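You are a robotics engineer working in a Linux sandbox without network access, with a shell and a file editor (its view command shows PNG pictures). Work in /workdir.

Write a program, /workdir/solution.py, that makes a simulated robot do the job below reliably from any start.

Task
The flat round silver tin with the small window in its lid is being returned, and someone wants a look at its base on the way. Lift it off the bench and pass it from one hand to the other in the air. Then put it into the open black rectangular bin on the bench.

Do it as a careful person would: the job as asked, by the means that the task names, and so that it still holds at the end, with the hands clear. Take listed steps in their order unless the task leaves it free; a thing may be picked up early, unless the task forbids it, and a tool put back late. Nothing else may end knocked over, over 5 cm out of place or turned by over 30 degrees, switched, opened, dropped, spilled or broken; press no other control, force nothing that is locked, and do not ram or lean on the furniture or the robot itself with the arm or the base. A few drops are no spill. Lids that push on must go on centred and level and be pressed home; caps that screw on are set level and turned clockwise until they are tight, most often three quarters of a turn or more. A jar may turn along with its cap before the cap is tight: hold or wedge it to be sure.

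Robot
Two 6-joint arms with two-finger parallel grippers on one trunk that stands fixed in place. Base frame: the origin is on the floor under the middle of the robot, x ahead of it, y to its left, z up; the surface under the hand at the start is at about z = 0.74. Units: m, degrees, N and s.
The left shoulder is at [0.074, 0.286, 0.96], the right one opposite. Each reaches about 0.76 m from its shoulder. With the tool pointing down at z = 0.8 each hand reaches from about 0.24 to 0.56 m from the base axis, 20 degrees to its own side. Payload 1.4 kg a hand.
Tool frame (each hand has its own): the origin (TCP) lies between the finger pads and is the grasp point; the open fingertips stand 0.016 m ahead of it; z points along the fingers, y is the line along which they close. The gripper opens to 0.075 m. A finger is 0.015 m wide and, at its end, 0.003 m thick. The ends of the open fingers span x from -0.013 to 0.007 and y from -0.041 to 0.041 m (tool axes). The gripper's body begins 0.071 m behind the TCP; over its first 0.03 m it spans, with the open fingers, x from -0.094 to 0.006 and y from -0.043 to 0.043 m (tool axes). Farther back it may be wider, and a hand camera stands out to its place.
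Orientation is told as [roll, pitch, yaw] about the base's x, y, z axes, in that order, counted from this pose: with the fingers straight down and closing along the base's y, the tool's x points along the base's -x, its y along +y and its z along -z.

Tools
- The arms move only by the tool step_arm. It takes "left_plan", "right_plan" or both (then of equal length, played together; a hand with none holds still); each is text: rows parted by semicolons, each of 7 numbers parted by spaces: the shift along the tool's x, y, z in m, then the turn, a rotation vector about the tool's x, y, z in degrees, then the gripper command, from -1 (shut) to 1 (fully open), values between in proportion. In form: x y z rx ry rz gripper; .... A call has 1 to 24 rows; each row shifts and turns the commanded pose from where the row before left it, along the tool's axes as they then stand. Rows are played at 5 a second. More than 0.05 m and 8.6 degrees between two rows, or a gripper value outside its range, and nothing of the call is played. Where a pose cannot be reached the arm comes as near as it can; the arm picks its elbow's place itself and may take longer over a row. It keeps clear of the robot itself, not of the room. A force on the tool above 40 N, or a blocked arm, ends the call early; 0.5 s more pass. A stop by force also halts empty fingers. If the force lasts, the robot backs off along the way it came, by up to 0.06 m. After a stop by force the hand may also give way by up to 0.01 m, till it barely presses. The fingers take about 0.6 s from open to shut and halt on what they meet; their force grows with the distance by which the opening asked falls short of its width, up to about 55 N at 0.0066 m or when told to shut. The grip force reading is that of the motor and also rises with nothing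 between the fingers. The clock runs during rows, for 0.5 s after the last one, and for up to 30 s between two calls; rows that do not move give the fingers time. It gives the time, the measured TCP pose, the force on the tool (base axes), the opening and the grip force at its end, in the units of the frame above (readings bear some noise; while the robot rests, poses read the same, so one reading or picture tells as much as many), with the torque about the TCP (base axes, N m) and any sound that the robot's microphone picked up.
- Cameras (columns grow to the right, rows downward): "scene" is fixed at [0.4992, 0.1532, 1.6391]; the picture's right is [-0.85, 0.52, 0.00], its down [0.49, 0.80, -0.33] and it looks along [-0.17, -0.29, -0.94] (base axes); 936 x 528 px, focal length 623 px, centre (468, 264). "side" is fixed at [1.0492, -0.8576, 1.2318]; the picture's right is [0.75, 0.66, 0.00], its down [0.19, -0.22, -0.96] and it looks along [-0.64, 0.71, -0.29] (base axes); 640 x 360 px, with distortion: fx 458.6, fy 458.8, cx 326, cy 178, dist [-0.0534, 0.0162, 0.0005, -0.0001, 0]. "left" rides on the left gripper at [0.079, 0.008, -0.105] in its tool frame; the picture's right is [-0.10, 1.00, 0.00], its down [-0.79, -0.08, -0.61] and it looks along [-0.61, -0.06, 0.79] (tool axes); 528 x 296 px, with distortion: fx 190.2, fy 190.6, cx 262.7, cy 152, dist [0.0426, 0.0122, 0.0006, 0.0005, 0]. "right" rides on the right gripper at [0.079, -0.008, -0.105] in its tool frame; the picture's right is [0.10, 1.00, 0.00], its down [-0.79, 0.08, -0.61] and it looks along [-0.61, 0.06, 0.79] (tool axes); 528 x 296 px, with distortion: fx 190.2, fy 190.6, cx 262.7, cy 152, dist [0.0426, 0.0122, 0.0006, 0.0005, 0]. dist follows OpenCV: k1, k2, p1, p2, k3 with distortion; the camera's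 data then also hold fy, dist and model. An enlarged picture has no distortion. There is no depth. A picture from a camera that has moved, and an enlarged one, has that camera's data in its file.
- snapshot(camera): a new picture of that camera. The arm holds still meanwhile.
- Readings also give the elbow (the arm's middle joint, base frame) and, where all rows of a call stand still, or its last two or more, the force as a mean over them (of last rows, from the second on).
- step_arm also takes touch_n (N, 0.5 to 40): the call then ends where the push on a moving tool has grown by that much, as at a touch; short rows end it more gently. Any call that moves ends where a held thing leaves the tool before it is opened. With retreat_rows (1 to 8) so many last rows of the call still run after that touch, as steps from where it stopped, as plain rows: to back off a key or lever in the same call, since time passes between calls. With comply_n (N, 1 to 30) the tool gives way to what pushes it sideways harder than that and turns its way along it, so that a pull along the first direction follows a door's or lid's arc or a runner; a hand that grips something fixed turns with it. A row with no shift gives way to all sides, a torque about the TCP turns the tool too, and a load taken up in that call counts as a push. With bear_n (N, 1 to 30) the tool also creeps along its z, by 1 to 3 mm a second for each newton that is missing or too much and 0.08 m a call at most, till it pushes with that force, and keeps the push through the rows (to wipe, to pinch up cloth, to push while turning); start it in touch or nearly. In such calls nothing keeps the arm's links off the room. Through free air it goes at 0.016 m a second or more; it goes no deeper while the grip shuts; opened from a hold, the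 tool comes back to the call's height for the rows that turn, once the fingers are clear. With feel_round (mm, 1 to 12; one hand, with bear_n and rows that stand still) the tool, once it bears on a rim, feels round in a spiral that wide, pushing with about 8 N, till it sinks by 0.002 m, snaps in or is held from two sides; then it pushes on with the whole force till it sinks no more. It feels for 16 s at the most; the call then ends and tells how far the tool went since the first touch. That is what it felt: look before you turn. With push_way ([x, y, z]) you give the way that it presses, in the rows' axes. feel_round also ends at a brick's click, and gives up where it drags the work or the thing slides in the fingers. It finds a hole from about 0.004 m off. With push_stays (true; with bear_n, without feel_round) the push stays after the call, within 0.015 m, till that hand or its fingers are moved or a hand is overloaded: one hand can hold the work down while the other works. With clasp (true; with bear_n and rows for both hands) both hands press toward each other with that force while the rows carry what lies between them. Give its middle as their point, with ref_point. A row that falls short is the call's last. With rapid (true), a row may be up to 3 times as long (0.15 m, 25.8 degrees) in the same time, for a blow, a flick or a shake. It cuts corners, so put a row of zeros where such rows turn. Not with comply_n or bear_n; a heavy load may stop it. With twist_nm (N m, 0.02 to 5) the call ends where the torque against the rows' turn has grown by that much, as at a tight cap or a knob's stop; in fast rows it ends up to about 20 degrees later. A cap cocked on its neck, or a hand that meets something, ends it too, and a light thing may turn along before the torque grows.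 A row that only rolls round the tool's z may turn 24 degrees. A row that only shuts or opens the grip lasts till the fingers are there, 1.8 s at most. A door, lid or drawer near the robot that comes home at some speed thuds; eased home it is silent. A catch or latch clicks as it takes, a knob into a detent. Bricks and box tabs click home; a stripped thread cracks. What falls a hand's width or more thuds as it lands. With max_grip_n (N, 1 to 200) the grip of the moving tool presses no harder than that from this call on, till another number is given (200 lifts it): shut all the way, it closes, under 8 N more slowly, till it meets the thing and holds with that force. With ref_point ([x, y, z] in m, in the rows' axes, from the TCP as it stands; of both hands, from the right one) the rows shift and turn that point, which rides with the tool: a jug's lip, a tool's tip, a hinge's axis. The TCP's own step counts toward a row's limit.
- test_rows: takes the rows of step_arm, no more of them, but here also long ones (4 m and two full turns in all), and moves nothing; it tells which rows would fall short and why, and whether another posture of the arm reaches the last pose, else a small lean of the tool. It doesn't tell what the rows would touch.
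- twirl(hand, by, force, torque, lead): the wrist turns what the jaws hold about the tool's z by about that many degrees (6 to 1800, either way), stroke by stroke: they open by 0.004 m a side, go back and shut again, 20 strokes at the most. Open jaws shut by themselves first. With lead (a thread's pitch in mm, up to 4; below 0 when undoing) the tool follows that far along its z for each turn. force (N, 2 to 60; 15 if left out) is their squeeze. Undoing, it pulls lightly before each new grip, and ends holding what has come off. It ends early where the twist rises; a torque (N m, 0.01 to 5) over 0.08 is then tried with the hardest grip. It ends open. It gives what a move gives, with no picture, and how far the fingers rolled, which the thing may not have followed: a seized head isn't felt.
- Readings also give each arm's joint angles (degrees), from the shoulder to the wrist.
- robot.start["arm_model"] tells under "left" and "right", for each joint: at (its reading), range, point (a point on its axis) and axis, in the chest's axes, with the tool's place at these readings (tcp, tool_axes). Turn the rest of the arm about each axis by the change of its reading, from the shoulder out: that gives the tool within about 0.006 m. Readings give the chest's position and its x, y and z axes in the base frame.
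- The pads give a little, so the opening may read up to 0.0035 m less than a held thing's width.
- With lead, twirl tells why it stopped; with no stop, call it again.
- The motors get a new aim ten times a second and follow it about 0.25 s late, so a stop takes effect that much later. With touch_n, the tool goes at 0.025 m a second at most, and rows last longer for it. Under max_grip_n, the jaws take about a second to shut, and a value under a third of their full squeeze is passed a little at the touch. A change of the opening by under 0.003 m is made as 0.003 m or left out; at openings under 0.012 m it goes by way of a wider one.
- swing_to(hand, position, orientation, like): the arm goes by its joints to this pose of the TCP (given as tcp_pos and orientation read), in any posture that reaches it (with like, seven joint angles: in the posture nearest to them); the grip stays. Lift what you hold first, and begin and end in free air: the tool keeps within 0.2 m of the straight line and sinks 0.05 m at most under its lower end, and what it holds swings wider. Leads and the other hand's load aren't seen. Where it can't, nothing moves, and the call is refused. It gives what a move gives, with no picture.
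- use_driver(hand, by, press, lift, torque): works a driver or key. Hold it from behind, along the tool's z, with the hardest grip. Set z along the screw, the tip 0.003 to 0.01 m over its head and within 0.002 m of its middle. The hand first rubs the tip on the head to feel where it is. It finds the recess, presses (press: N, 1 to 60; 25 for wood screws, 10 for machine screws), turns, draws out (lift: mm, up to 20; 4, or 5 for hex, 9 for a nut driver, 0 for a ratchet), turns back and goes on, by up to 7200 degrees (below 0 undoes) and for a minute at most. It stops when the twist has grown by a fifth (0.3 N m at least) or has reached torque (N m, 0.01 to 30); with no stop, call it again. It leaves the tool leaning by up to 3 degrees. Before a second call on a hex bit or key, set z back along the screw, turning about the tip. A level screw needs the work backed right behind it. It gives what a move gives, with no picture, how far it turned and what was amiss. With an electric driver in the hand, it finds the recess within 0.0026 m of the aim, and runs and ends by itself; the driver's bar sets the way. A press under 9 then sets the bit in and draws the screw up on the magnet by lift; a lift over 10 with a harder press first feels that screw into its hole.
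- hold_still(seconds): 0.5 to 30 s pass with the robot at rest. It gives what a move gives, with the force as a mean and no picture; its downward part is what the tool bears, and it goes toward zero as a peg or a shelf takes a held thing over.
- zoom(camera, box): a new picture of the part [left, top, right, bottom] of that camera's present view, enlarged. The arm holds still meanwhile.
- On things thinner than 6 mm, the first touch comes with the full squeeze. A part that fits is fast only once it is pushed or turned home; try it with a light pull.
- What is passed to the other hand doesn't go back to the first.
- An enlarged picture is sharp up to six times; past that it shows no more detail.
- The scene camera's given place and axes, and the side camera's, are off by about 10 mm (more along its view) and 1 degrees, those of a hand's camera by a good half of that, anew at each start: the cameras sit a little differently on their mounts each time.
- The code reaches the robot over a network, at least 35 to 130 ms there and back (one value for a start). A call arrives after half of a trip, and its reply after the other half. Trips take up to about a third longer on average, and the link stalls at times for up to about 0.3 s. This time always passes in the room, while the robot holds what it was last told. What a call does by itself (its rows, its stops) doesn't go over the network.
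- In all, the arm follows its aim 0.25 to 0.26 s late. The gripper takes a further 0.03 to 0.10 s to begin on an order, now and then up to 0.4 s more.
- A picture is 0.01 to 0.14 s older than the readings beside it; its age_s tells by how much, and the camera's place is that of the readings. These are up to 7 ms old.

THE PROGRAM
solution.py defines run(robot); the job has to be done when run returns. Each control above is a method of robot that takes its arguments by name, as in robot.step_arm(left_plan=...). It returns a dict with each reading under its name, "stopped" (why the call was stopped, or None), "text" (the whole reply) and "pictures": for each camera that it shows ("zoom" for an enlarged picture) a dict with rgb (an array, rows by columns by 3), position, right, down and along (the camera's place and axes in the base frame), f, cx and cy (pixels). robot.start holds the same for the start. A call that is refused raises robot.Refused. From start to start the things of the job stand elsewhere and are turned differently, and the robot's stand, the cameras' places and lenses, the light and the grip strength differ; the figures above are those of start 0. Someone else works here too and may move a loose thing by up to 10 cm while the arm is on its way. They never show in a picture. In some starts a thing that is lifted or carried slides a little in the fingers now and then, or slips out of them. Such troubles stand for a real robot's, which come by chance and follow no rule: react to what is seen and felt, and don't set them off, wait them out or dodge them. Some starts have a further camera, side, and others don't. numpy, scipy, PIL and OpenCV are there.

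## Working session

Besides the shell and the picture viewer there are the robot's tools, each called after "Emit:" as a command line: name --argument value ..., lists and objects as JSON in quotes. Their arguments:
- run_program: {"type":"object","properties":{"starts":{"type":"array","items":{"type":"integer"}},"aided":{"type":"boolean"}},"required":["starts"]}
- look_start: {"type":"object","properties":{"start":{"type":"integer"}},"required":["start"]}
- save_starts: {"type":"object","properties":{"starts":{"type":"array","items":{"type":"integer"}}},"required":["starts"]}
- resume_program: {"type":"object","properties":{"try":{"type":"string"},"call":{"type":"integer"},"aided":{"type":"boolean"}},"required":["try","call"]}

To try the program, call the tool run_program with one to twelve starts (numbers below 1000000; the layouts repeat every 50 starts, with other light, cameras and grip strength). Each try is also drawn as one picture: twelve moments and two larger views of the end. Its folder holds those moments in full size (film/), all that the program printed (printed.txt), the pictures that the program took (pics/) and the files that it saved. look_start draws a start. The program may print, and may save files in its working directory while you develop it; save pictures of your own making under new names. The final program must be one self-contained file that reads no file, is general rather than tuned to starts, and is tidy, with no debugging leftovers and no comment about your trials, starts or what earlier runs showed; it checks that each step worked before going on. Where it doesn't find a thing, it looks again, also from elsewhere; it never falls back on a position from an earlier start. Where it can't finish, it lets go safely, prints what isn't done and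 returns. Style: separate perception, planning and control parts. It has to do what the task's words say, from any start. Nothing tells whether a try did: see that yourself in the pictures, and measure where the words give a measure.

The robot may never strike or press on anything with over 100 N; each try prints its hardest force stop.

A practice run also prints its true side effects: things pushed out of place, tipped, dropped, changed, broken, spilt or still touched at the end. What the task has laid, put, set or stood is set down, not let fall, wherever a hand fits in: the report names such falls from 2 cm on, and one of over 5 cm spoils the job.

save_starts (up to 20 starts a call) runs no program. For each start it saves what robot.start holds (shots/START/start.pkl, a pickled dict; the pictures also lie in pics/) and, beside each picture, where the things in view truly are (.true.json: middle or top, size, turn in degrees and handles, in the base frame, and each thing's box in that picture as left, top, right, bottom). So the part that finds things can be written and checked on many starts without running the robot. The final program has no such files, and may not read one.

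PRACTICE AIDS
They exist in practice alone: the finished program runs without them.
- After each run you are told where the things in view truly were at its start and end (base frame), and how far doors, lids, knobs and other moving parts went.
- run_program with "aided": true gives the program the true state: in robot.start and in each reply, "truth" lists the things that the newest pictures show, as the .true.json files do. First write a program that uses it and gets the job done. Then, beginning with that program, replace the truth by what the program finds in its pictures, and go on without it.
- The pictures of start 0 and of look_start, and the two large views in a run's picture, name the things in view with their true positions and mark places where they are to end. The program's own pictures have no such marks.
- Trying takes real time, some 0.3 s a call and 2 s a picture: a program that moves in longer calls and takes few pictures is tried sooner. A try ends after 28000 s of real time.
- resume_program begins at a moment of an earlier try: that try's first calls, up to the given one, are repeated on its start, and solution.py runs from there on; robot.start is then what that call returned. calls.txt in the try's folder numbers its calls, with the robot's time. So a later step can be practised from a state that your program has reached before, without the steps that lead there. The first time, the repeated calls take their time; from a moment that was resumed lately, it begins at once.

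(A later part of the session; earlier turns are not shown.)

```bash
cd /workdir && cat src/b_perception.py
```

```text
# ======================================================================================
# Perception
# ======================================================================================

# The outline of one finger as its hand camera sees it: tool axes, mm, y counted from the pad.
FINGER_BACK = np.array([(6.5, 2.4, 13), (6.5, 3.9, 5), (6.5, 5.6, -5), (6.5, 7.7, -15),
                        (6.5, 12.1, -25), (6.5, 16.3, -35), (6.5, 20.5, -45), (6.5, 23.2, -52)]) / 1000
FINGER_FRONT = np.array([(-8, 0.8, 13), (-14, 0.6, 6), (-22, 0.8, -3), (-31, 1.5, -13),
                         (-40, 2.1, -23), (-50, 3.0, -33)]) / 1000
FINGER_TIP = np.array([6.5, 1.0, 12.7]) / 1000
ALONG_Y = np.array([0.0, 1.0, 0.0])
TONES = np.array([[1 / 3, 1 / 3, 1 / 3], [2, -1, -1], [0, 1.5, -1.5]], np.float32).T
ANY_TONE, BRIGHTNESS, WOOD_TONE = np.zeros(3), np.array([1.0, 0.0, 0.0]), np.array([0.0, 2.0, 0.0])
FAINT_EDGE = 0.1


def camera_pose(picture):
    axes = np.array([picture["right"], picture["down"], picture["along"]], float).T
    return Pose(np.array(picture["position"], float), Rotation.from_matrix(axes).as_matrix())


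class View:
    """A picture with its camera's pose."""

    def __init__(self, picture, pose):
        self.pose = pose
        self.focal = np.array([picture["f"], picture.get("fy", picture["f"])])
        self.centre = np.array([picture["cx"], picture["cy"]]) - 0.5
        self.distortion = picture.get("dist")
        self.colours = cv2.GaussianBlur(picture["rgb"].astype(np.float32), (0, 0), 0.8) + 15
        self.hidden = np.zeros(self.colours.shape[:2], np.uint8)

    def pixels(self, points):
        local = self.pose.inward(points)
        depth = np.maximum(local[..., 2], 0.01)
        x, y = local[..., 0] / depth, local[..., 1] / depth
        if self.distortion is not None:
            k1, k2, p1, p2, k3 = self.distortion
            r2 = np.minimum(x * x + y * y, 4.0)
            bulge = 1 + r2 * (k1 + r2 * (k2 + r2 * k3))
            x, y = (x * bulge + 2 * p1 * x * y + p2 * (r2 + 2 * x * x),
                    y * bulge + 2 * p2 * x * y + p1 * (r2 + 2 * y * y))
        return np.stack([x, y], axis=-1) * self.focal + self.centre

    def pixels_per_metre(self, point):
        return self.focal[0] / np.linalg.norm(point - self.pose.at)

    def hide(self, points):
        """Mark the part of the picture that a convex body with these corners covers."""
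        hull = cv2.convexHull(np.round(self.pixels(points)).astype(np.int32))
        cv2.fillConvexPoly(self.hidden, hull, 1)
        cv2.polylines(self.hidden, [hull], True, 1, thickness=5)

    def hide_gripper(self, tool, opening):
        finger = np.vstack([FINGER_BACK, FINGER_FRONT, [(0.0065, 0, -0.06), (-0.093, 0.003, -0.06)]])
        for side in (1, -1):
            self.hide(tool.outward((finger + ALONG_Y * opening / 2) * [1, side, 1]))
        reach = opening / 2 + 0.028
        self.hide(tool.outward([(x, y, z) for x in (0.008, -0.093) for y in (-reach, reach)
                                for z in (-0.054, -0.13)]))

    def read(self, pixels):
        """The colours at these pixels, and whether each is in plain sight."""
        flat = pixels.reshape(-1, 2).astype(np.float32)
        rows = np.resize(flat, (len(flat) // 4096 + 1, 4096, 2))
        colours = cv2.remap(self.colours, rows, None, cv2.INTER_LINEAR, borderMode=cv2.BORDER_REPLICATE)
        hidden = cv2.remap(self.hidden, rows, None, cv2.INTER_NEAREST, borderValue=1)
        return (colours.reshape(-1, 3)[:len(flat)].reshape(pixels.shape[:-1] + (3,)),
                hidden.reshape(-1)[:len(flat)].reshape(pixels.shape[:-1]) == 0)

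    def tones(self, pixels):
        """As `read`, but as log brightness, redness and yellowness, which the light changes little."""
        colours, in_sight = self.read(pixels)
        return np.log(colours) @ TONES, in_sight

    def tones_at(self, points):
        return self.tones(self.pixels(points))


@dataclass
class Outline:
    """Edge points of a thing. `rising` points to the side of an edge that has more of the tone `cue`."""

    points: np.ndarray
    tangents: np.ndarray
    rising: np.ndarray
    cue: np.ndarray

    @staticmethod
    def of(points, tangents, rising=0.0, cue=ANY_TONE):
        return Outline(*np.broadcast_arrays(np.asarray(points, float), tangents, rising, cue))

    @staticmethod
    def of_line(start, end, count, rising=0.0, cue=ANY_TONE):
        shares = (np.arange(count)[:, None] + 0.5) / count
        return Outline.of(start + shares * (end - start), unit(end - start), rising, cue)

    @staticmethod
    def joined(parts):
        return Outline(*(np.vstack([getattr(part, name) for part in parts])
                         for name in ("points", "tangents", "rising", "cue")))


@dataclass
class Sighting:
    """Where a thing was seen, the share of its outline in sight and the share of that which fits."""

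    pose: Pose
    in_sight: float
    fitting: float


def edge_directions(view, pose, outline):
    """The outline's pixels, with the directions along it and across it (to the rising side)."""
    pixels = view.pixels(pose.outward(outline.points))
    along = unit(view.pixels(pose.outward(outline.points + 1e-4 * outline.tangents)) - pixels + 1e-12)
    across = np.stack([-along[:, 1], along[:, 0]], axis=-1)
    rising = view.pixels(pose.outward(outline.points + 1e-4 * outline.rising)) - pixels
    return pixels, along, np.where((rising * across).sum(axis=1, keepdims=True) < 0, -across, across)


def nearby_edges(view, pose, outline, reach):
    """For each outline point, its few best edges: how many pixels off they lie and how clear they are."""
    pixels, along, across = edge_directions(view, pose, outline)
    offsets = np.arange(-np.ceil(reach) - 1.25, np.ceil(reach) + 1.3, 0.25)
    line = pixels[:, None] + offsets[:, None] * across[:, None]
    colours = np.mean([view.read(line + aside * along[:, None])[0] for aside in (-1.5, 0, 1.5)], axis=0)
    steps = np.log(colours[:, 8:] / colours[:, :-8]) @ TONES
    linear = (colours[:, 8:] - colours[:, :-8]).mean(axis=2) / colours.mean(axis=(1, 2))[:, None]
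    steps[..., 0] = linear
    strength = np.where(outline.cue.any(axis=1)[:, None], np.einsum("pkt,pt->pk", steps, outline.cue),
                        np.linalg.norm(steps, axis=2))
    middle = np.maximum(strength[:, 1:-1], 0)
    peaks = middle * (middle >= strength[:, 2:]) * (middle > strength[:, :-2]) * view.read(line[:, 5:-5])[1]
    best = np.argsort(-peaks, axis=1)[:, :6]
    peaks = np.take_along_axis(peaks, best, axis=1)
    return offsets[5:-5][best], peaks ** 2 / (peaks ** 2 + FAINT_EDGE ** 2)


def best_step(slopes, offsets, clearness, changes, reach, tries):
    """The step in the fitted values that lays most outline points on edges, sought from many beginnings."""
    size = slopes.shape[1]
    narrowing = np.linalg.cholesky(np.linalg.inv(np.eye(size) + 0.5 * slopes.T @ slopes / len(slopes) / reach ** 2))
    steps = np.random.default_rng(0).normal(size=(tries, size)) @ narrowing.T
    steps[0] = 0
    for blur in np.r_[np.geomspace(max(reach / 3, 0.8), 0.8, 8), 0.8]:
        misses = offsets - (steps @ slopes.T)[..., None]
        pulls = clearness / (1 + (misses / blur) ** 2) ** 2
        chosen = pulls.argmax(axis=2)[..., None]
        weights = np.take_along_axis(pulls, chosen, axis=2)[..., 0] / (2 * blur ** 2)
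        aims = np.take_along_axis(np.broadcast_to(offsets, misses.shape), chosen, axis=2)[..., 0]
        stiffness = (slopes.T * weights[:, None]) @ slopes + np.eye(size)
        steps = np.linalg.solve(stiffness, ((weights * aims) @ slopes - changes)[..., None])[..., 0]
    support = (clearness / (1 + (offsets - (steps @ slopes.T)[..., None]) ** 2)).max(axis=2).sum(axis=1)
    return steps[np.argmax(support - ((changes + steps) ** 2).sum(axis=1))]


def fit_outline(view, place, outline_from, spread, reach):
    """Robust fit of a thing's outline to the edges within `reach` pixels of it.

    `place` gives the thing's pose for a vector of changes whose likely sizes are `spread`;
    `outline_from` gives its outline for the camera's position in the thing's frame.
    """
    changes = np.zeros(len(spread))
    for window, tries in ((reach, 150), (reach / 2, 60), (3.0, 20), (2.0, 1)):
        pose = place(changes * spread)
        outline = outline_from(pose.inward(view.pose.at))
        pixels, _, across = edge_directions(view, pose, outline)
        slopes = np.stack([
            ((view.pixels(place((changes + 0.01 * step) * spread).outward(outline.points)) - pixels)
             * across).sum(axis=1) / 0.01 for step in np.eye(len(spread))], axis=1)
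        changes += best_step(slopes, *nearby_edges(view, pose, outline, max(window, 2.0)), changes, window, tries)
    pose = place(changes * spread)
    outline = outline_from(pose.inward(view.pose.at))
    offsets, clearness = nearby_edges(view, pose, outline, 2.0)
    in_sight = view.tones_at(pose.outward(outline.points))[1]
    fits = in_sight & ((np.abs(offsets) <= 1.25) & (clearness > 0.3)).any(axis=1)
    return Sighting(pose, float(in_sight.mean()), float(fits.sum() / max(in_sight.sum(), 1)))


def grid(*ranges):
    return np.stack(np.meshgrid(*ranges, indexing="ij"), axis=-1).reshape(-1, len(ranges))


def best_apart(scores, places, apart, count):
    """Indices of the highest scores whose places lie some way from each other."""
    scores, chosen = scores.copy(), []
    while len(chosen) < count and len(scores) and scores.max() > 0:
        chosen.append(int(scores.argmax()))
        scores[np.linalg.norm(places - places[chosen[-1]], axis=1) < apart] = 0
    return chosen


def best_of(options):
    """Of pairs of a score and a choice, the best choice, or None if there are none."""
    return max(options, key=lambda option: option[0])[1] if options else None


def mean_where(values, wanted):
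    return (values * wanted).sum(axis=-1) / np.maximum(wanted.sum(axis=-1), 1)


# ---- The hand camera's place on its gripper ------------------------------------------

def finger_outline(opening):
    parts = []
    for side in (1, -1):
        for edge in (FINGER_BACK, FINGER_FRONT):
            corners = (edge + ALONG_Y * opening / 2) * [1, side, 1]
            parts += [Outline.of_line(a, b, 3) for a, b in zip(corners, corners[1:])]
        parts.append(Outline.of([(FINGER_TIP + ALONG_Y * opening / 2) * [1, side, 1]] * 3, ALONG_Y))
    return Outline.joined(parts)


def find_mount(picture, nominal, opening):
    """The hand camera's true pose in the tool frame, from the fingers in its picture."""
    view = View(picture, Pose(np.zeros(3), np.eye(3)))
    outline = finger_outline(opening)
    normals = edge_directions(view, nominal.inverse(), outline)[2]
    shifts = grid(np.arange(-13, 13.1), np.arange(-13.5, 14, 1.5), np.arange(-26, 27, 2.0)) / 1000
    pixels = view.pixels(nominal.inward(outline.points) - shifts[:, None])
    steps = np.linalg.norm(view.tones(pixels + 1.5 * normals)[0] - view.tones(pixels - 1.5 * normals)[0], axis=2)
    rough = nominal.shifted(nominal.axes @ shifts[np.argmax((steps / (steps + 0.15)).mean(axis=1))])
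    fit = fit_outline(view, lambda change: rough.nudged(change).inverse(), lambda _: outline,
                      np.array([0.006] * 3 + [0.5] * 3), 3.5)
    return fit.pose.inverse() if fit.fitting > 0.6 else nominal


# ---- The tin: its frame lies in its middle, with z out of the face that is seen --------

def spokes(count):
    angles = np.arange(count) * 2 * np.pi / count
    return np.stack([np.cos(angles), np.sin(angles), np.zeros(count)], axis=1)


def tin_hull(tin):
    return tin.outward(np.vstack([TIN_RADIUS * spokes(16) + side * UP * TIN_HEIGHT / 2 for side in (1, -1)]))


def face_outline(with_window):
    out, top = spokes(48), UP * TIN_HEIGHT / 2
    along = np.cross(UP, out)
    parts = [Outline.of(TIN_RADIUS * out + top, along, -out, BRIGHTNESS)]
    if with_window:
        parts.append(Outline.of(WINDOW_RADIUS * out[::2] + top, along[::2], out[::2], BRIGHTNESS))
    return Outline.joined(parts)


def tin_likeness(view, places, axes, with_window):
    """How much the picture looks like the tin's top face at each of these places (at most 1)."""
    out, top = spokes(16), UP * TIN_HEIGHT / 2
    probes = np.vstack([0.025 * out, 0.041 * out, 0.012 * out[::2], 0.005 * out[::4]]) + top
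    tones, in_sight = view.tones_at(places[:, None] + probes @ axes.T)
    face, around, middle = np.split(tones[..., 0], [16, 32], axis=1)
    face_seen, around_seen, middle_seen = np.split(in_sight, [16, 32], axis=1)
    level = mean_where(face, face_seen)[:, None]
    stands_out = mean_where(np.tanh((face - around) / 0.25), face_seen & around_seen)
    uneven = mean_where(np.minimum(np.abs(face - level), 0.25), face_seen)
    colour = np.abs(mean_where(tones[:, :16, 1], face_seen)) + np.abs(mean_where(tones[:, :16, 2], face_seen))
    window = np.tanh(mean_where(level - middle, middle_seen) / 0.25)
    score = (0.6 * stands_out + 0.4 * window if with_window else stands_out) - 1.5 * uneven - 0.3 * colour
    return score * ((face_seen & around_seen).mean(axis=1) > 0.4)


def fit_tin(view, rough, outline_from, spread, reach):
    """Fit the tin's place and tilt; its turn about its own axis stays as in `rough`."""
    return fit_outline(view, lambda change: rough * upright(0, 0, 0).nudged(np.r_[change, 0.0]),
                       outline_from, spread, reach)


def find_tin(view, places, slant, with_window):
    """The tin lying within about `slant` degrees of level near one of these places, or None."""
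    places = places[view.tones_at(places)[1]]
    if len(places) == 0:
        return None
    found = []
    for index in best_apart(tin_likeness(view, places, np.eye(3), with_window), places, 0.02, 6):
        fit = fit_tin(view, upright(*places[index]), lambda _: face_outline(with_window),
                      np.array([0.02] * 3 + [slant] * 2), 0.007 * view.pixels_per_metre(places[index]))
        likeness = tin_likeness(view, fit.pose.at[None], fit.pose.axes, with_window)[0]
        note("tin?", fit=fit, likeness=likeness, window=with_window)
        if fit.fitting > 0.72 and fit.in_sight > 0.5 and likeness + fit.fitting > (1.25 if with_window else 1.4):
            found.append((likeness + fit.fitting, fit.pose))
    return best_of(found)


def body_outline(camera):
    """All edges of the tin that a camera at this place in its frame can see."""
    out = spokes(48)
    along = np.cross(UP, out)
    facing = out @ camera > TIN_RADIUS
    parts = []
    for side in (1, -1):
        face = side * UP * TIN_HEIGHT / 2
        slope = side * unit(camera - face)[2]
        seen = facing | (slope > 0.05)
        parts.append(Outline.of(TIN_RADIUS * out[seen] + face, along[seen]))
        if side == 1 and slope > 0.15:
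            parts.append(Outline.of(WINDOW_RADIUS * out[::2] + face, along[::2], out[::2], BRIGHTNESS))
        graze = np.degrees(np.arccos(min(TIN_RADIUS / np.linalg.norm(camera[:2]), 1)))
        flank = TIN_RADIUS * turn("z", bearing(camera) + side * graze)[:, 0]
        parts.append(Outline.of_line(flank - 0.9 * face, flank + 0.9 * face, 7))
    return Outline.joined(parts)


def body_likeness(view, pose, shifts):
    """How well edges follow the tin's outline round a smooth, colourless wall, for each shift of `pose`."""
    camera = pose.inward(view.pose.at)
    outline = body_outline(camera)
    _, along, across = edge_directions(view, pose, outline)
    pixels = view.pixels(pose.outward(outline.points) + shifts[:, None])
    steps = [np.linalg.norm(view.tones(pixels + 1.5 * way)[0] - view.tones(pixels - 1.5 * way)[0], axis=2)
             for way in (across, along)]
    edges = mean_where((steps[0] - steps[1]) / (steps[0] + steps[1] + 0.15), view.read(pixels)[1])
    wall = TIN_RADIUS * turn("z", bearing(camera) + np.arange(-50, 51, 12.5)[:, None])[..., 0]
    upper, lower = (view.tones_at(pose.outward(wall + side * UP * 0.007) + shifts[:, None])[0] for side in (1, -1))
    colour = np.linalg.norm((upper + lower)[..., 1:] / 2, axis=2).mean(axis=1)
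    return edges - 0.5 * colour - 0.5 * np.linalg.norm(upper - lower, axis=2).mean(axis=1)


def find_raised_tin(view, expected, reach, slant):
    """The tin in the air, within about `reach` and `slant` degrees of where it is expected, or None."""
    ray = unit(expected.at - view.pose.at)
    sideways = np.arange(-reach, reach + 1e-6, 1.5 / view.pixels_per_metre(expected.at))
    shifts = grid(sideways, sideways, np.arange(-reach, reach + 1e-6, 0.01)) @ turn_between(UP, ray).T
    scores = body_likeness(view, expected, shifts) - 0.1 * (np.linalg.norm(shifts, axis=1) / reach) ** 2
    found = []
    for index in best_apart(scores + 1, shifts, 0.006, 6):
        fit = fit_tin(view, expected.shifted(shifts[index]), body_outline, np.array([0.006] * 3 + [slant] * 2), 5.0)
        score = fit.fitting + body_likeness(view, fit.pose, np.zeros((1, 3)))[0]
        note("raised?", score=score, fit=fit)
        if score > 0.75 and fit.in_sight > 0.5:
            found.append((score, fit.pose))
    note("raised", seen=best_of(found), expected=expected, score=max([f[0] for f in found] + [0]))
    return best_of(found)


def find_held_tin(view, tool, held):
    """The tin's pose in the tool frame, where it may have slid or swung since it was `held`, or None."""
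    slides = np.arange(-0.026, 0.0261, 0.001)
    shifts = grid(slides, [0.0], slides[::2])
    scores = body_likeness(view, tool * held, shifts @ tool.axes.T)
    found = []
    for shift in [np.zeros(3), *shifts[best_apart(scores + 1, shifts, 0.005, 4)]]:
        def place(change, rough=held.shifted(shift)):
            return tool * rough.nudged(np.array([change[0], 0, change[1], 0, change[2], 0]))

        fit = fit_outline(view, place, body_outline, np.array([0.004, 0.004, 8.0]), 8.0)
        score = fit.fitting + body_likeness(view, fit.pose, np.zeros((1, 3)))[0]
        note("held?", fit=fit, score=score)
        if fit.fitting > 0.55:
            found.append((score, tool.inverse() * fit.pose))
    note("held", held=best_of(found), was=held, tin=tool * (best_of(found) or held))
    return best_of(found)


def places_near(centre, reach, step, heights=(0.0,)):
    """Level grids of places round `centre`, at these heights over it."""
    offsets = np.arange(-reach, reach + step / 2, step)
    return centre + grid(offsets, offsets, heights)


def bench_places(step, height):
    """A grid at this height over the part of the bench that the arms can get at."""
    return grid(np.arange(0.2, 0.83, step), np.arange(-0.55, 0.55, step), [BENCH_Z + height])


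def on_bench(view, point, height):
    """Where the camera's ray through `point` comes down to this height over the bench."""
    ray = point - view.pose.at
    return view.pose.at + ray * (BENCH_Z + height - view.pose.at[2]) / ray[2]


def find_clutter(view, tin):
    """Places round the tin where the picture shows something of another colour than wood or grey."""
    places = places_near(tin.at, 0.1, 0.004)
    view.hide(tin_hull(tin))
    tones, in_sight = view.tones_at(places)
    colours = tones[:, 1:]
    wood = np.median(colours[in_sight], axis=0)
    share = np.clip(colours @ wood / (wood @ wood), -0.3, 1.6)
    strange = in_sight & (np.linalg.norm(colours - share[:, None] * wood, axis=1) > 0.4)
    side = round(len(places) ** 0.5)
    solid = cv2.morphologyEx(strange.reshape(side, side).astype(np.uint8), cv2.MORPH_OPEN, np.ones((2, 2)))
    return places[solid.ravel() > 0]


# ---- The bin: its frame lies on the bench under its middle ----------------------------

BIN_CORNERS = np.c_[np.array([(1, -1), (1, 1), (-1, 1), (-1, -1)]) * BIN_HALF, np.zeros(4)]
BIN_SIDES = [(BIN_CORNERS[index], BIN_CORNERS[(index + 1) % 4], outward)
             for index, outward in enumerate(spokes(4))]


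def floor_outline(camera):
    """The edges between the bin's floor and its darker walls that can be seen through its mouth."""
    corners = BIN_CORNERS - np.sign(BIN_CORNERS) * BIN_WALL + UP * BIN_FLOOR
    edges = Outline.joined([Outline.of_line(corners[index], corners[(index + 1) % 4], 16, -outward, BRIGHTNESS)
                            for index, outward in enumerate(spokes(4))])
    at_rim = edges.points + (camera - edges.points) * (BIN_HEIGHT - BIN_FLOOR) / (camera[2] - BIN_FLOOR)
    seen = (np.abs(at_rim[:, :2]) < BIN_HALF - BIN_WALL - 0.004).all(axis=1)
    return Outline(edges.points[seen], edges.tangents[seen], edges.rising[seen], edges.cue[seen])


def bin_outline(camera):
    """The bin's silhouette, with the redder bench beyond it, and the edges of its lighter rim and floor."""
    rim = UP * BIN_HEIGHT
    facing = [(camera - start) @ outward > 0 for start, _, outward in BIN_SIDES]
    parts = [floor_outline(camera)]
    for index, (start, end, outward) in enumerate(BIN_SIDES):
        trim = 0.008 * unit(end - start)
        first, last = start + trim, end - trim
        count = round(np.linalg.norm(end - start) / 0.008)
        foot = 0 if facing[index] else rim
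        parts.append(Outline.of_line(first + foot, last + foot, count, outward, WOOD_TONE))
        if facing[index]:
            parts.append(Outline.of_line(first + rim, last + rim, count // 2, -outward, BRIGHTNESS))
        else:
            inner = rim - BIN_WALL * outward
            parts.append(Outline.of_line(first + inner, last + inner, count // 2, outward, BRIGHTNESS))
        if facing[index] != facing[index - 1]:
            corner = start - 0.001 * np.sign(start)
            beyond = np.sign(start)
            parts.append(Outline.of_line(corner + 0.1 * rim, corner + 0.9 * rim, 7, beyond, WOOD_TONE))
    return Outline.joined(parts)


def fit_bin(view, rough, shift, slant):
    """The bin within about `shift` of a rough pose and `slant` degrees of level."""
    return fit_outline(view, rough.nudged, bin_outline, np.array([shift, shift, min(shift, 0.015), slant, slant, 4.0]),
                       2 * shift * view.pixels_per_metre(rough.at))


def bin_likeness(view, places, axes):
    """How much the picture looks like a colourless box on redder or brighter ground at each place."""
    contrast, seen, inner_tones = [], [], []
    for start, end, outward in BIN_SIDES:
        side = np.linspace(start, end, 11)[1::2]
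        facing = (view.pose.at - places - axes @ start) @ (axes @ outward) > 0
        inner, inner_seen = view.tones_at(places[:, None] + (side - 0.011 * outward + UP * BIN_HEIGHT) @ axes.T)
        outer, outer_seen = view.tones_at(places[:, None] + (side + 0.011 * outward) @ axes.T
                                          + ~facing[:, None, None] * BIN_HEIGHT * axes[:, 2])
        step = outer - inner
        contrast.append(np.tanh((step[..., 1] + 0.4 * np.maximum(step[..., 0], 0)) / 0.2))
        seen.append(inner_seen & outer_seen)
        inner_tones.append(inner)
    contrast, seen, inner_tones = (np.concatenate(part, axis=1) for part in (contrast, seen, inner_tones))
    redness = inner_tones[..., 1]
    uneven = mean_where(np.abs(redness - mean_where(redness, seen)[:, None]), seen)
    return (mean_where(contrast, seen) - 2 * uneven) * np.minimum(seen.mean(axis=1) / 0.7, 1)


def find_bin(view, places, slant, yaws=None):
    """The bin near one of these places and yaws, standing within about `slant` degrees of level, or None.

    Of fits that are about as good, the one nearest to the middle of the places is taken.
    """
    middle, extent = places.mean(axis=0), np.linalg.norm(np.ptp(places, axis=0)) / 2
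    tones, in_sight = view.tones_at(places[:, None] + UP * BIN_HEIGHT + 0.04 * spokes(8))
    redness = tones[..., 1]
    plain = mean_where(np.abs(redness - mean_where(redness, in_sight)[:, None]), in_sight) < 0.08
    places = places[plain & in_sight.any(axis=1) & (mean_where(redness, in_sight) < 0.25)]
    if len(places) == 0:
        return None
    yaws = np.arange(0, 180, 7.5) if yaws is None else yaws
    scores = np.array([bin_likeness(view, places, turn("z", yaw)) for yaw in yaws])
    found = []
    for index in best_apart(scores.max(axis=0), places, 0.018, 10):
        rough = upright(*places[index], yaws[scores[:, index].argmax()])
        fit = fit_bin(view, rough, 0.015, slant)
        likeness = bin_likeness(view, fit.pose.at[None], fit.pose.axes)[0]
        note("bin?", fit=fit, likeness=likeness)
        if fit.fitting > 0.55 and fit.in_sight > 0.35 and likeness > 0.35:
            off_middle = np.linalg.norm(fit.pose.at - middle) / extent
            found.append((likeness + fit.fitting - 0.3 * off_middle ** 2, fit.pose))
    return best_of(found)
```

```bash
cd /workdir && cat src/c_planning.py src/d_control.py
```

```text
# ======================================================================================
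# Planning
# ======================================================================================

class Kinematics:
    """One arm: a turning base, three pitch joints in one plane, a sideways wrist and a roll.

    `skew` turns the tool's axes as the motors tell them into the axes that it truly has.
    """

    MOVING = [0, 1, 3, 4, 5, 6]

    def __init__(self, start, side):
        model = start["arm_model"][side]
        chest = Pose(np.array(start["chest position"]), np.array(start["chest axes"]).T)
        self.flip = np.diag([1.0, 1.0 if side == "right" else -1.0, 1.0])
        self.skew = np.eye(3)
        self.home = np.array(model["at"])[self.MOVING]
        self.limits = np.array(model["range"])[self.MOVING]
        self.pivots = chest.outward(np.array(model["point"])[self.MOVING])
        self.axes = unit(np.array(model["axis"])[self.MOVING] @ chest.axes.T)
        tool_axes = Rotation.from_matrix(np.array(model["tool_axes"]).T).as_matrix()
        self.tool = chest * Pose(np.array(model["tcp"]), tool_axes)
        wrist = self.pivots[5] + self.axes[5] * ((self.pivots[4] - self.pivots[5]) @ self.axes[5])
        self.wrist_in_tool = self.tool.inward(wrist)
        self.base = self.pivots[0] * [1, 1, 0]
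        self.shoulder = np.array([np.linalg.norm((self.pivots[1] - self.base)[:2]), self.pivots[1][2]])
        self.links = np.linalg.norm(np.diff([*self.pivots[1:4], wrist], axis=0), axis=1)
        self.signs = np.sign([self.axes[0] @ UP, 1, 1, 1,
                              np.cross(self.axes[4], self.tool.axes[:, 2]) @ self.axes[1],
                              self.axes[5] @ self.tool.axes[:, 2]])
        self.zero = self.home - self.signs * self._angles(self.tool.at, self.tool.axes)[0]

    def own(self, pose):
        """This arm's counterpart of a pose that is given for the right arm."""
        return Pose(self.flip @ pose.at, self.flip @ pose.axes @ self.flip)

    def _angles(self, at, axes):
        """Geometric joint angles for tool poses, and the reach that is left over."""
        upper, fore, last = self.links
        axes = axes @ self.skew.T
        wrist = at + axes @ self.wrist_in_tool - self.base
        outward = unit(wrist * [1, 1, 0])
        across = np.cross(UP, outward)
        x, z = axes[..., 0], axes[..., 2]
        pitch = np.arctan2((z * outward).sum(-1), z[..., 2])
        pitch = np.where(pitch < -np.pi / 4, pitch + 2 * np.pi, pitch)
        out = (wrist * outward).sum(-1) - last * np.sin(pitch) - self.shoulder[0]
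        rise = wrist[..., 2] - last * np.cos(pitch) - self.shoulder[1]
        span = np.hypot(out, rise)
        elbow = np.arccos(np.clip((span ** 2 - upper ** 2 - fore ** 2) / (2 * upper * fore), -1, 1))
        shoulder = np.arctan2(out, rise) - np.arctan2(fore * np.sin(elbow), upper + fore * np.cos(elbow))
        unrolled = np.cos(pitch)[..., None] * outward - np.sin(pitch)[..., None] * UP
        angles = [np.arctan2(outward[..., 1], outward[..., 0]), shoulder, elbow, pitch - shoulder - elbow,
                  np.arcsin(np.clip((z * across).sum(-1), -1, 1)),
                  np.arctan2((x * np.cross(z, unrolled)).sum(-1), (x * unrolled).sum(-1))]
        return np.degrees(np.stack(angles, axis=-1)), upper + fore - span

    def joints(self, pose):
        return self.zero + self.signs * self._angles(pose.at, pose.axes)[0]

    def slack(self, at, axes):
        """How far tool poses lie inside the arm's range, in metres; a joint's degree counts 3 mm."""
        angles, reach = self._angles(at, axes)
        joints = self.zero + self.signs * angles
        inside = np.minimum(joints - self.limits[:, 0], self.limits[:, 1] - joints).min(axis=-1)
        return np.minimum(reach, 0.003 * (inside - 1))

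    def least_slack(self, poses):
        return self.slack(np.array([pose.at for pose in poses]), np.array([pose.axes for pose in poses])).min()

    def pose(self, joints):
        pose = self.tool.turned(self.skew)
        for pivot, axis, change in reversed(list(zip(self.pivots, self.axes, joints - self.home))):
            rotation = turn_by(axis * change)
            pose = Pose(pivot - rotation @ pivot, rotation) * pose
        return pose


# ---- Shapes ---------------------------------------------------------------------------

# Slices of a finger, in mm: z, how far its wedge reaches along -x, and its thickness.
FINGER_SLICES = [(16, -6, 3), (6, -14, 5), (-4, -23, 7), (-14, -32, 10), (-24, -41, 14),
                 (-34, -51, 19), (-44, -64, 24), (-54, -93, 28), (-63, -93, 28)]
LOWEST_FINGER_CORNER = np.array([0.0065, 0.0, 0.016])


def hand_points(opening):
    """Points on the surface of a hand, with its wrist and camera, in the tool frame."""
    half = 500 * opening
    points = [(x, side * y, z) for z, far, thick in FINGER_SLICES for side in (1, -1)
              for y in (half, half + thick) for x in np.linspace(far, 7, int((7 - far) / 12) + 2)]
    points += [(x, y, z) for z in (-63, -73, -83) for x in np.linspace(-94, 7, 9) for y in np.linspace(-43, 43, 7)
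               if x in (-94, 7) or abs(y) == 43]
    points += [(30 * x - 44, 30 * y, z) for x, y, _ in spokes(10) for z in range(-95, -190, -15)]
    points += [(-94, y, -104) for y in (-18, 0, 18)]
    points += [(x, 0, -113) for x in range(-8, 80, 12)]
    points += [(88 + x, y, z - 115) for x, z in ((14, 2), (2, -14), (-14, -2), (-2, 14)) for y in (-19, 0, 19)]
    return np.array(points) / 1000


OPEN_HAND = hand_points(FULL_OPENING)


def beyond_walls(points):
    """How far points in the bin's frame lie outside the middle of its walls, seen from above."""
    beyond = np.abs(points[..., :2]) - (BIN_HALF - BIN_WALL / 2)
    return np.linalg.norm(np.maximum(beyond, 0), axis=-1) + np.minimum(beyond.max(axis=-1), 0)


def wall_distance(points):
    """Distance from points in the bin's frame to its walls."""
    return np.hypot(beyond_walls(points), np.maximum(points[..., 2] - BIN_HEIGHT, 0)) - BIN_WALL / 2


def lies_in(bin_pose, point):
    return bool(beyond_walls(bin_pose.inward(point)) < 0)


def rim_grip(tilt):
    """The tool in the tin's frame, gripping across it from above and leaning back by `tilt`."""
    axes = turn("y", -tilt) @ POINTING_DOWN
    lowest = (OPEN_HAND @ axes[2]).min()
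    return Pose(np.array([-axes[0] @ LOWEST_FINGER_CORNER, 0.0, 0.005 - TIN_HEIGHT / 2 - lowest]), axes)


def face_grip(heading, hand_up):
    """The tool in the tin's frame, gripping lid and base; its y points up or down as `hand_up` is 1 or -1."""
    ahead = turn("z", heading)[:, 0]
    axes = np.stack([np.cross(hand_up * UP, ahead), hand_up * UP, ahead], axis=1)
    return Pose(axes @ [0.003, 0.0, -0.017], axes)


def shortfall(value, wanted):
    return np.maximum(wanted - value, 0)


def cheapest(options):
    return best_of([(-cost, choice) for cost, choice in options])


# ---- Picking up -----------------------------------------------------------------------

TRUNK_FRONT = 0.15
CAMERA_IN_TOOL = np.array([0.079, 0.0, -0.105])
# A steep hand leaves no room for the other one; a flat hand's camera keeps its fingers off the bench.
TILT_COSTS = np.array([(0, 25), (15, 6), (25, 1), (35, 0), (45, 1), (52.5, 4), (55, 7), (57.5, 13)]).T


@dataclass
class Pick:
    """A way to take the tin off the bench: the heading of the approach and the hand's tilt."""

    heading: float
    tilt: float

    def grip(self, tin_at):
        return upright(*tin_at, self.heading) * rim_grip(self.tilt)

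    def hover(self, tin_at):
        """Just short of the grip, with the fingers above the lid and the camera high enough to see it."""
        grip = self.grip(tin_at)
        rise = max(0.028, tin_at[2] + 0.072 - grip.outward(CAMERA_IN_TOOL)[2])
        return grip.shifted(turn("z", self.heading) @ [-0.032, 0.0, rise])

    def overlook(self, tin_at):
        """Above all that stands near, with the tin and its surroundings in the camera's sight."""
        tilt = min(self.tilt, 40)
        axes = turn("yz", [-tilt, self.heading]) @ POINTING_DOWN
        camera = tin_at + 0.26 * turn("yz", [-tilt - 17, self.heading]) @ UP
        return Pose(camera - axes @ CAMERA_IN_TOOL, axes)


def plan_pick(arm, tin_at, bin_pose, clutter, rough=False):
    """The reachable pick that keeps clear of the bin, the clutter and the robot, or None.

    Where the places are only `rough`, a pick that just fails is good enough to go and look.
    """
    doubt = 0.04 if rough else 0.0
    radial = bearing(tin_at - arm.base)
    near = cKDTree(clutter) if len(clutter) else None
    options = []
    for swing, tilt in grid(np.arange(-80, 81, 10), np.arange(0, 57.6, 2.5)):
        pick = Pick(radial + swing, tilt)
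        grip, hover, overlook = pick.grip(tin_at), pick.hover(tin_at), pick.overlook(tin_at)
        stations = [grip, grip.toward(hover, 0.5), hover, hover.toward(overlook, 0.4), overlook]
        slack = arm.least_slack(stations)
        if slack < -0.004 - doubt or arm.least_slack([overlook]) < -doubt / 4:
            continue
        points = np.vstack([station.outward(OPEN_HAND) for station in stations])
        room = min(points[:, 0].min() - TRUNK_FRONT, wall_distance(bin_pose.inward(points)).min())
        if room < 0.002 - doubt:
            continue
        leeway = 1.0 if near is None else near.query(points[points[:, 2] < tin_at[2] + 0.04])[0].min()
        cost = (np.interp(tilt, *TILT_COSTS) + 0.04 * abs(swing) + 400 * shortfall(slack, 0.015)
                + 300 * shortfall(room, 0.03) + 2000 * shortfall(room, 0.012)
                + 200 * shortfall(leeway, 0.025) + 1000 * shortfall(leeway, 0.012))
        options.append((cost, pick))
    return cheapest(options)


# ---- Showing and passing; poses are given for the right arm, or with it as the giver ---

REST = Pose(np.array([0.33, -0.33, 0.98]), turn("y", -15) @ POINTING_DOWN)
LOOKOUTS = [REST, Pose(np.array([0.42, -0.14, 0.98]), REST.axes)]
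SHOWING_PLACE = np.array([0.50, -0.18, 0.97])
RECEIVING_GRIP = face_grip(195, -1)
IN_LINE = 0.09


def plan_showing(arm, held):
    """A tool pose that turns the held tin's base out to the room."""
    options = []
    for heading, spin in grid(np.arange(-30, 31, 15), np.arange(60, 301, 15)):
        tool = arm.own(Pose(SHOWING_PLACE, turn("zyz", [spin, -90, heading]))) * held.inverse()
        options.append((1000 * shortfall(arm.least_slack([tool]), 0.045) + 0.2 * abs(heading) + 0.02 * spin, tool))
    return cheapest(options)


@dataclass
class Receiving:
    """The taking hand's way to a tin that the other hand holds by its rim."""

    tin: Pose
    in_tin: Pose

    def grip(self, short=0.0):
        grip = self.tin * self.in_tin
        return grip.shifted(-short * grip.axes[:, 2])

    def overlook(self):
        """From above and well back, where the camera sees the lid."""
        lid_side = np.sign(self.in_tin.axes[2, 1])
        raised = self.grip().turned(turn("x", 25 * lid_side))
        return raised.shifted(raised.axes @ [0.0, 0.055 * lid_side, -0.145])


def plan_passing(giver, taker, held, bin_pose):
    """Where to pass the tin: in easy reach of both arms and, if that can be, not over the bin."""
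    options = []
    for x, y, yaw in grid([0.38, 0.42, 0.46], [-0.17, -0.13, -0.09, -0.05], [60, 70, 80, 90]):
        way = Receiving(giver.own(Pose(np.array([x, y, 0.93]), turn("yz", [-20, yaw]))), giver.own(RECEIVING_GRIP))
        slack = min(giver.least_slack([way.tin * held.inverse()]),
                    taker.least_slack([way.overlook(), way.grip(IN_LINE), way.grip()]))
        aside = beyond_walls(bin_pose.inward(way.tin.at))
        options.append((300 * shortfall(slack, 0.045) + 40 * shortfall(aside, 0.07) + 0.01 * abs(yaw - 80) - y, way))
    return cheapest(options)


# ---- Laying down ----------------------------------------------------------------------

LOOKING_DISTANCE = 0.17
RIM_DISTANCE = 0.09
BIN_SPOTS = grid(np.arange(-0.04, 0.041, 0.005), np.arange(-0.072, 0.073, 0.008), [BIN_FLOOR])


@dataclass
class Placing:
    """A way to set the tin down: the tool in the bin's frame at the touch, and its way in and out."""

    tool: Pose
    way_out: np.ndarray
    opening: float
    room: float

    def station(self, bin_pose, distance):
        return bin_pose * self.tool.shifted(distance * self.way_out)


def resting_height(slant):
    """Height of the tin's middle when it stands on its edge, `slant` degrees from lying flat."""
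    return TIN_RADIUS * np.sin(np.radians(slant)) + TIN_HEIGHT / 2 * np.cos(np.radians(slant))


def plan_placing(arm, bin_pose, spots, held, grip_width, present):
    """The reachable way to one of the `spots` (in the bin's frame) that is clear of the walls, or None.

    It leaves the tin as flat as it can, and of like ways it takes the one nearest to the `present`
    tool pose. The hand stays on the robot's side of the bin's far edge, where tall things may stand.
    """
    opening = min(grip_width + 0.03, FULL_OPENING)
    body = np.vstack([hand_points(opening), tin_hull(held)])
    radial = bearing(bin_pose.at - arm.base)
    far_edge = bin_pose.outward(BIN_CORNERS)[:, 0].max()
    options = []
    for swing, tilt, roll in grid(np.arange(-70, 71, 10), np.arange(0, 56, 5), [-90, 0, 90]):
        world_axes = turn("z", radial + swing) @ turn("y", -tilt) @ POINTING_DOWN @ turn("z", roll)
        slant = angle_between(world_axes @ held.axes[:, 2], UP)
        if slant > 62:
            continue
        axes = bin_pose.axes.T @ world_axes
        way_out = unit(UP - axes[:, 2])
        ats = spots + resting_height(slant) * UP - axes @ held.at
        slack = np.min([arm.slack(bin_pose.outward(ats + distance * way_out),
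                                  np.broadcast_to(world_axes, (len(ats), 3, 3)))
                        for distance in (0, RIM_DISTANCE, LOOKING_DISTANCE)], axis=0)
        ats, slack = ats[slack > 0.002], slack[slack > 0.002]
        if len(ats) == 0:
            continue
        points = np.vstack([body @ axes.T + distance * way_out for distance in (0, 0.015, 0.03, 0.05)])
        room = wall_distance(ats[:, None] + points[points[:, 2] + ats[0, 2] < BIN_HEIGHT + 0.03]).min(axis=1)
        behind = far_edge - bin_pose.outward(ats + 0.05 * way_out)[:, 0] - (body @ world_axes.T)[:, 0].max()
        costs = (0.06 * slant + 0.012 * abs(swing) + 0.005 * present.gap_to(Pose(present.at, world_axes))[1]
                 + 300 * shortfall(slack, 0.018) + 150 * shortfall(room, 0.022) + 500 * shortfall(room, 0.012)
                 + 100 * shortfall(behind, 0.04) * (far_edge > 0.6))
        best = int(costs.argmin())
        options.append((costs[best], Placing(Pose(ats[best], axes), way_out, opening, float(room[best]))))
    return cheapest(options)


# ======================================================================================
# Control
# ======================================================================================

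ROWS_PER_CALL = 24
ROW_SHIFT = 0.04
ROW_TURN = 7.5
WRIST_PLAY = 3.0
GRIP_FORCE = 35
CLEAR_HEIGHT = BENCH_Z + 0.15


class Setback(Exception):
    """A step did not work out, but may on another attempt."""


class Impasse(Exception):
    """The job can't be finished."""


def evenly_along(path, pace):
    """Poses along `path` (a function of 0 to 1) that lie one row apart at this share of full speed."""
    shares = np.linspace(0, 1, 25)
    poses = [path(share) for share in shares]
    gaps = np.array([a.gap_to(b) for a, b in zip(poses, poses[1:])])
    rows = np.r_[0, np.cumsum((gaps / [ROW_SHIFT, ROW_TURN]).max(axis=1) / pace + 1e-9)]
    marks = np.linspace(0, rows[-1], int(rows[-1]) + 2)
    return [path(share) for share in np.interp(marks, rows, shares)]


class Hand:
    """One arm with its gripper and camera. `held` is the tin's pose in the tool frame, or None."""

    def __init__(self, robot, side):
        self.robot, self.side = robot, side
        self.arm = Kinematics(robot.start, side)
        self.asked_opening = FULL_OPENING
        self.held = None
        self.held_width = 0.0
        self._take_readings(robot.start)
        picture = robot.start["pictures"][side]
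        self.told_mount = self.reading.inverse() * camera_pose(picture)
        self.mount = find_mount(picture, self.told_mount, self.opening)

    @property
    def pose(self):
        return self.reading.turned(self.arm.skew)

    def _take_readings(self, reply):
        self.reading = Pose(np.array(reply[f"{self.side}_tcp_pos"]),
                            turn("xyz", reply[f"{self.side}_orientation"]) @ POINTING_DOWN)
        self.opening = reply[f"{self.side}_grip_width"]
        if self.held is not None and self.opening < 0.6 * self.held_width:
            self.held = None
            raise Setback(f"the tin slipped out of the {self.side} hand")

    def _play(self, poses, **limits):
        """Lead the tool from the first of these poses through the others."""
        poses = [pose.turned(self.arm.skew.T) for pose in poses]
        grip = 2 * self.asked_opening / FULL_OPENING - 1
        rows = [" ".join(f"{value:.5f}" for value in (*step.at, *turn_vector(step.axes), grip))
                for step in (a.inverse() * b for a, b in zip(poses, poses[1:]))]
        for first in range(0, len(rows), ROWS_PER_CALL):
            plan = "; ".join(rows[first:first + ROWS_PER_CALL])
            reply = self.robot.step_arm(**{f"{self.side}_plan": plan}, **limits)
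            self._take_readings(reply)
            if reply["stopped"]:
                self.wait(1.5)
                raise Setback(f"the {self.side} arm {reply['stopped']}")

    def wait(self, seconds):
        self._take_readings(self.robot.hold_still(seconds=seconds))

    def slide(self, goal, pace=1.0):
        """Move in a straight line."""
        start = self.pose
        self._play(evenly_along(lambda share: start.toward(goal, share), pace))

    def settle(self, goal, within, pace=1.0, tries=3):
        """Slide to `goal`, and make up for what the soft joints fall short unless something is in the way.

        Small turns are left out: the wrist would stick while the elbow moves. Tells how far the
        command has got ahead of the tool.
        """
        distance, angle = self.pose.gap_to(goal)
        overreach = np.zeros(3)
        for _ in range(tries):
            if distance < within and angle < WRIST_PLAY:
                break
            self.slide(goal if angle > WRIST_PLAY else Pose(goal.at, self.pose.axes), pace)
            distance, angle = self.pose.gap_to(goal)
            overreach += goal.at - self.pose.at
            if distance > 0.035:
                break
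        if distance > within + 0.01 or angle > 10:
            raise Setback(f"the {self.side} hand can't get to where it is needed")
        return overreach

    def travel(self, goal, within=0.02):
        """Move through free air with all joints turning evenly, which keeps them in range."""
        distance, angle = self.pose.gap_to(goal)
        if distance > within or angle > 5:
            start, end = self.arm.joints(self.pose), self.arm.joints(goal)
            self._play(evenly_along(lambda share: self.arm.pose(start + share * (end - start)), 1.0))
        distance, angle = self.pose.gap_to(goal)
        if distance > within or angle > 5:
            self.settle(goal, within)

    def rise(self, pace=1.0):
        """Go straight up till the hand is clear of what stands on the bench."""
        missing = CLEAR_HEIGHT - self.pose.at[2]
        if missing > 0.02:
            self.slide(self.pose.shifted(missing * UP), pace)

    def park(self):
        self.rise()
        if self.held is None:
            self.asked_opening = FULL_OPENING
        self.travel(self.arm.own(REST), 0.03)

    def open(self, opening=FULL_OPENING):
        """Open the fingers, and make sure that they have."""
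        self.held, self.asked_opening = None, opening
        for _ in range(3):
            self._play([self.pose] * 2)
            if self.opening > opening - 0.004:
                return
        raise Setback(f"the {self.side} hand doesn't open")

    def grasp(self, held, width):
        """Shut the fingers on the tin, which should then be this wide and sit about as in `held`."""
        self.asked_opening = 0.0
        self._play([self.pose] * 2, max_grip_n=GRIP_FORCE)
        self.wait(0.5)
        if not -0.0055 < self.opening - width < 0.003:
            self.open()
            raise Setback(f"the {self.side} hand missed the tin")
        self.held, self.held_width = Pose(held.at * [1, 0, 1], held.axes), self.opening

    def look(self):
        """A picture from the hand's camera; it also tells anew how a held tin sits."""
        picture = self.robot.snapshot(camera=self.side)["pictures"][self.side]
        self.reading = camera_pose(picture) * self.told_mount.inverse()
        view = View(picture, self.pose * self.mount)
        note("look", hand=self)
        view.hide_gripper(self.pose, self.opening)
        if self.held is not None:
            self.held = find_held_tin(view, self.pose, self.held) or self.held
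            view.hide(tin_hull(self.pose * self.held))
        return view

    def level_by(self, seen):
        """Learn the tool's skew from a thing that truly stands level; tell where that thing then is."""
        in_tool = self.pose.inverse() * seen
        self.arm.skew = self.reading.axes.T @ turn_between(seen.axes[:, 2], UP) @ self.pose.axes
        return self.pose * in_tool
```

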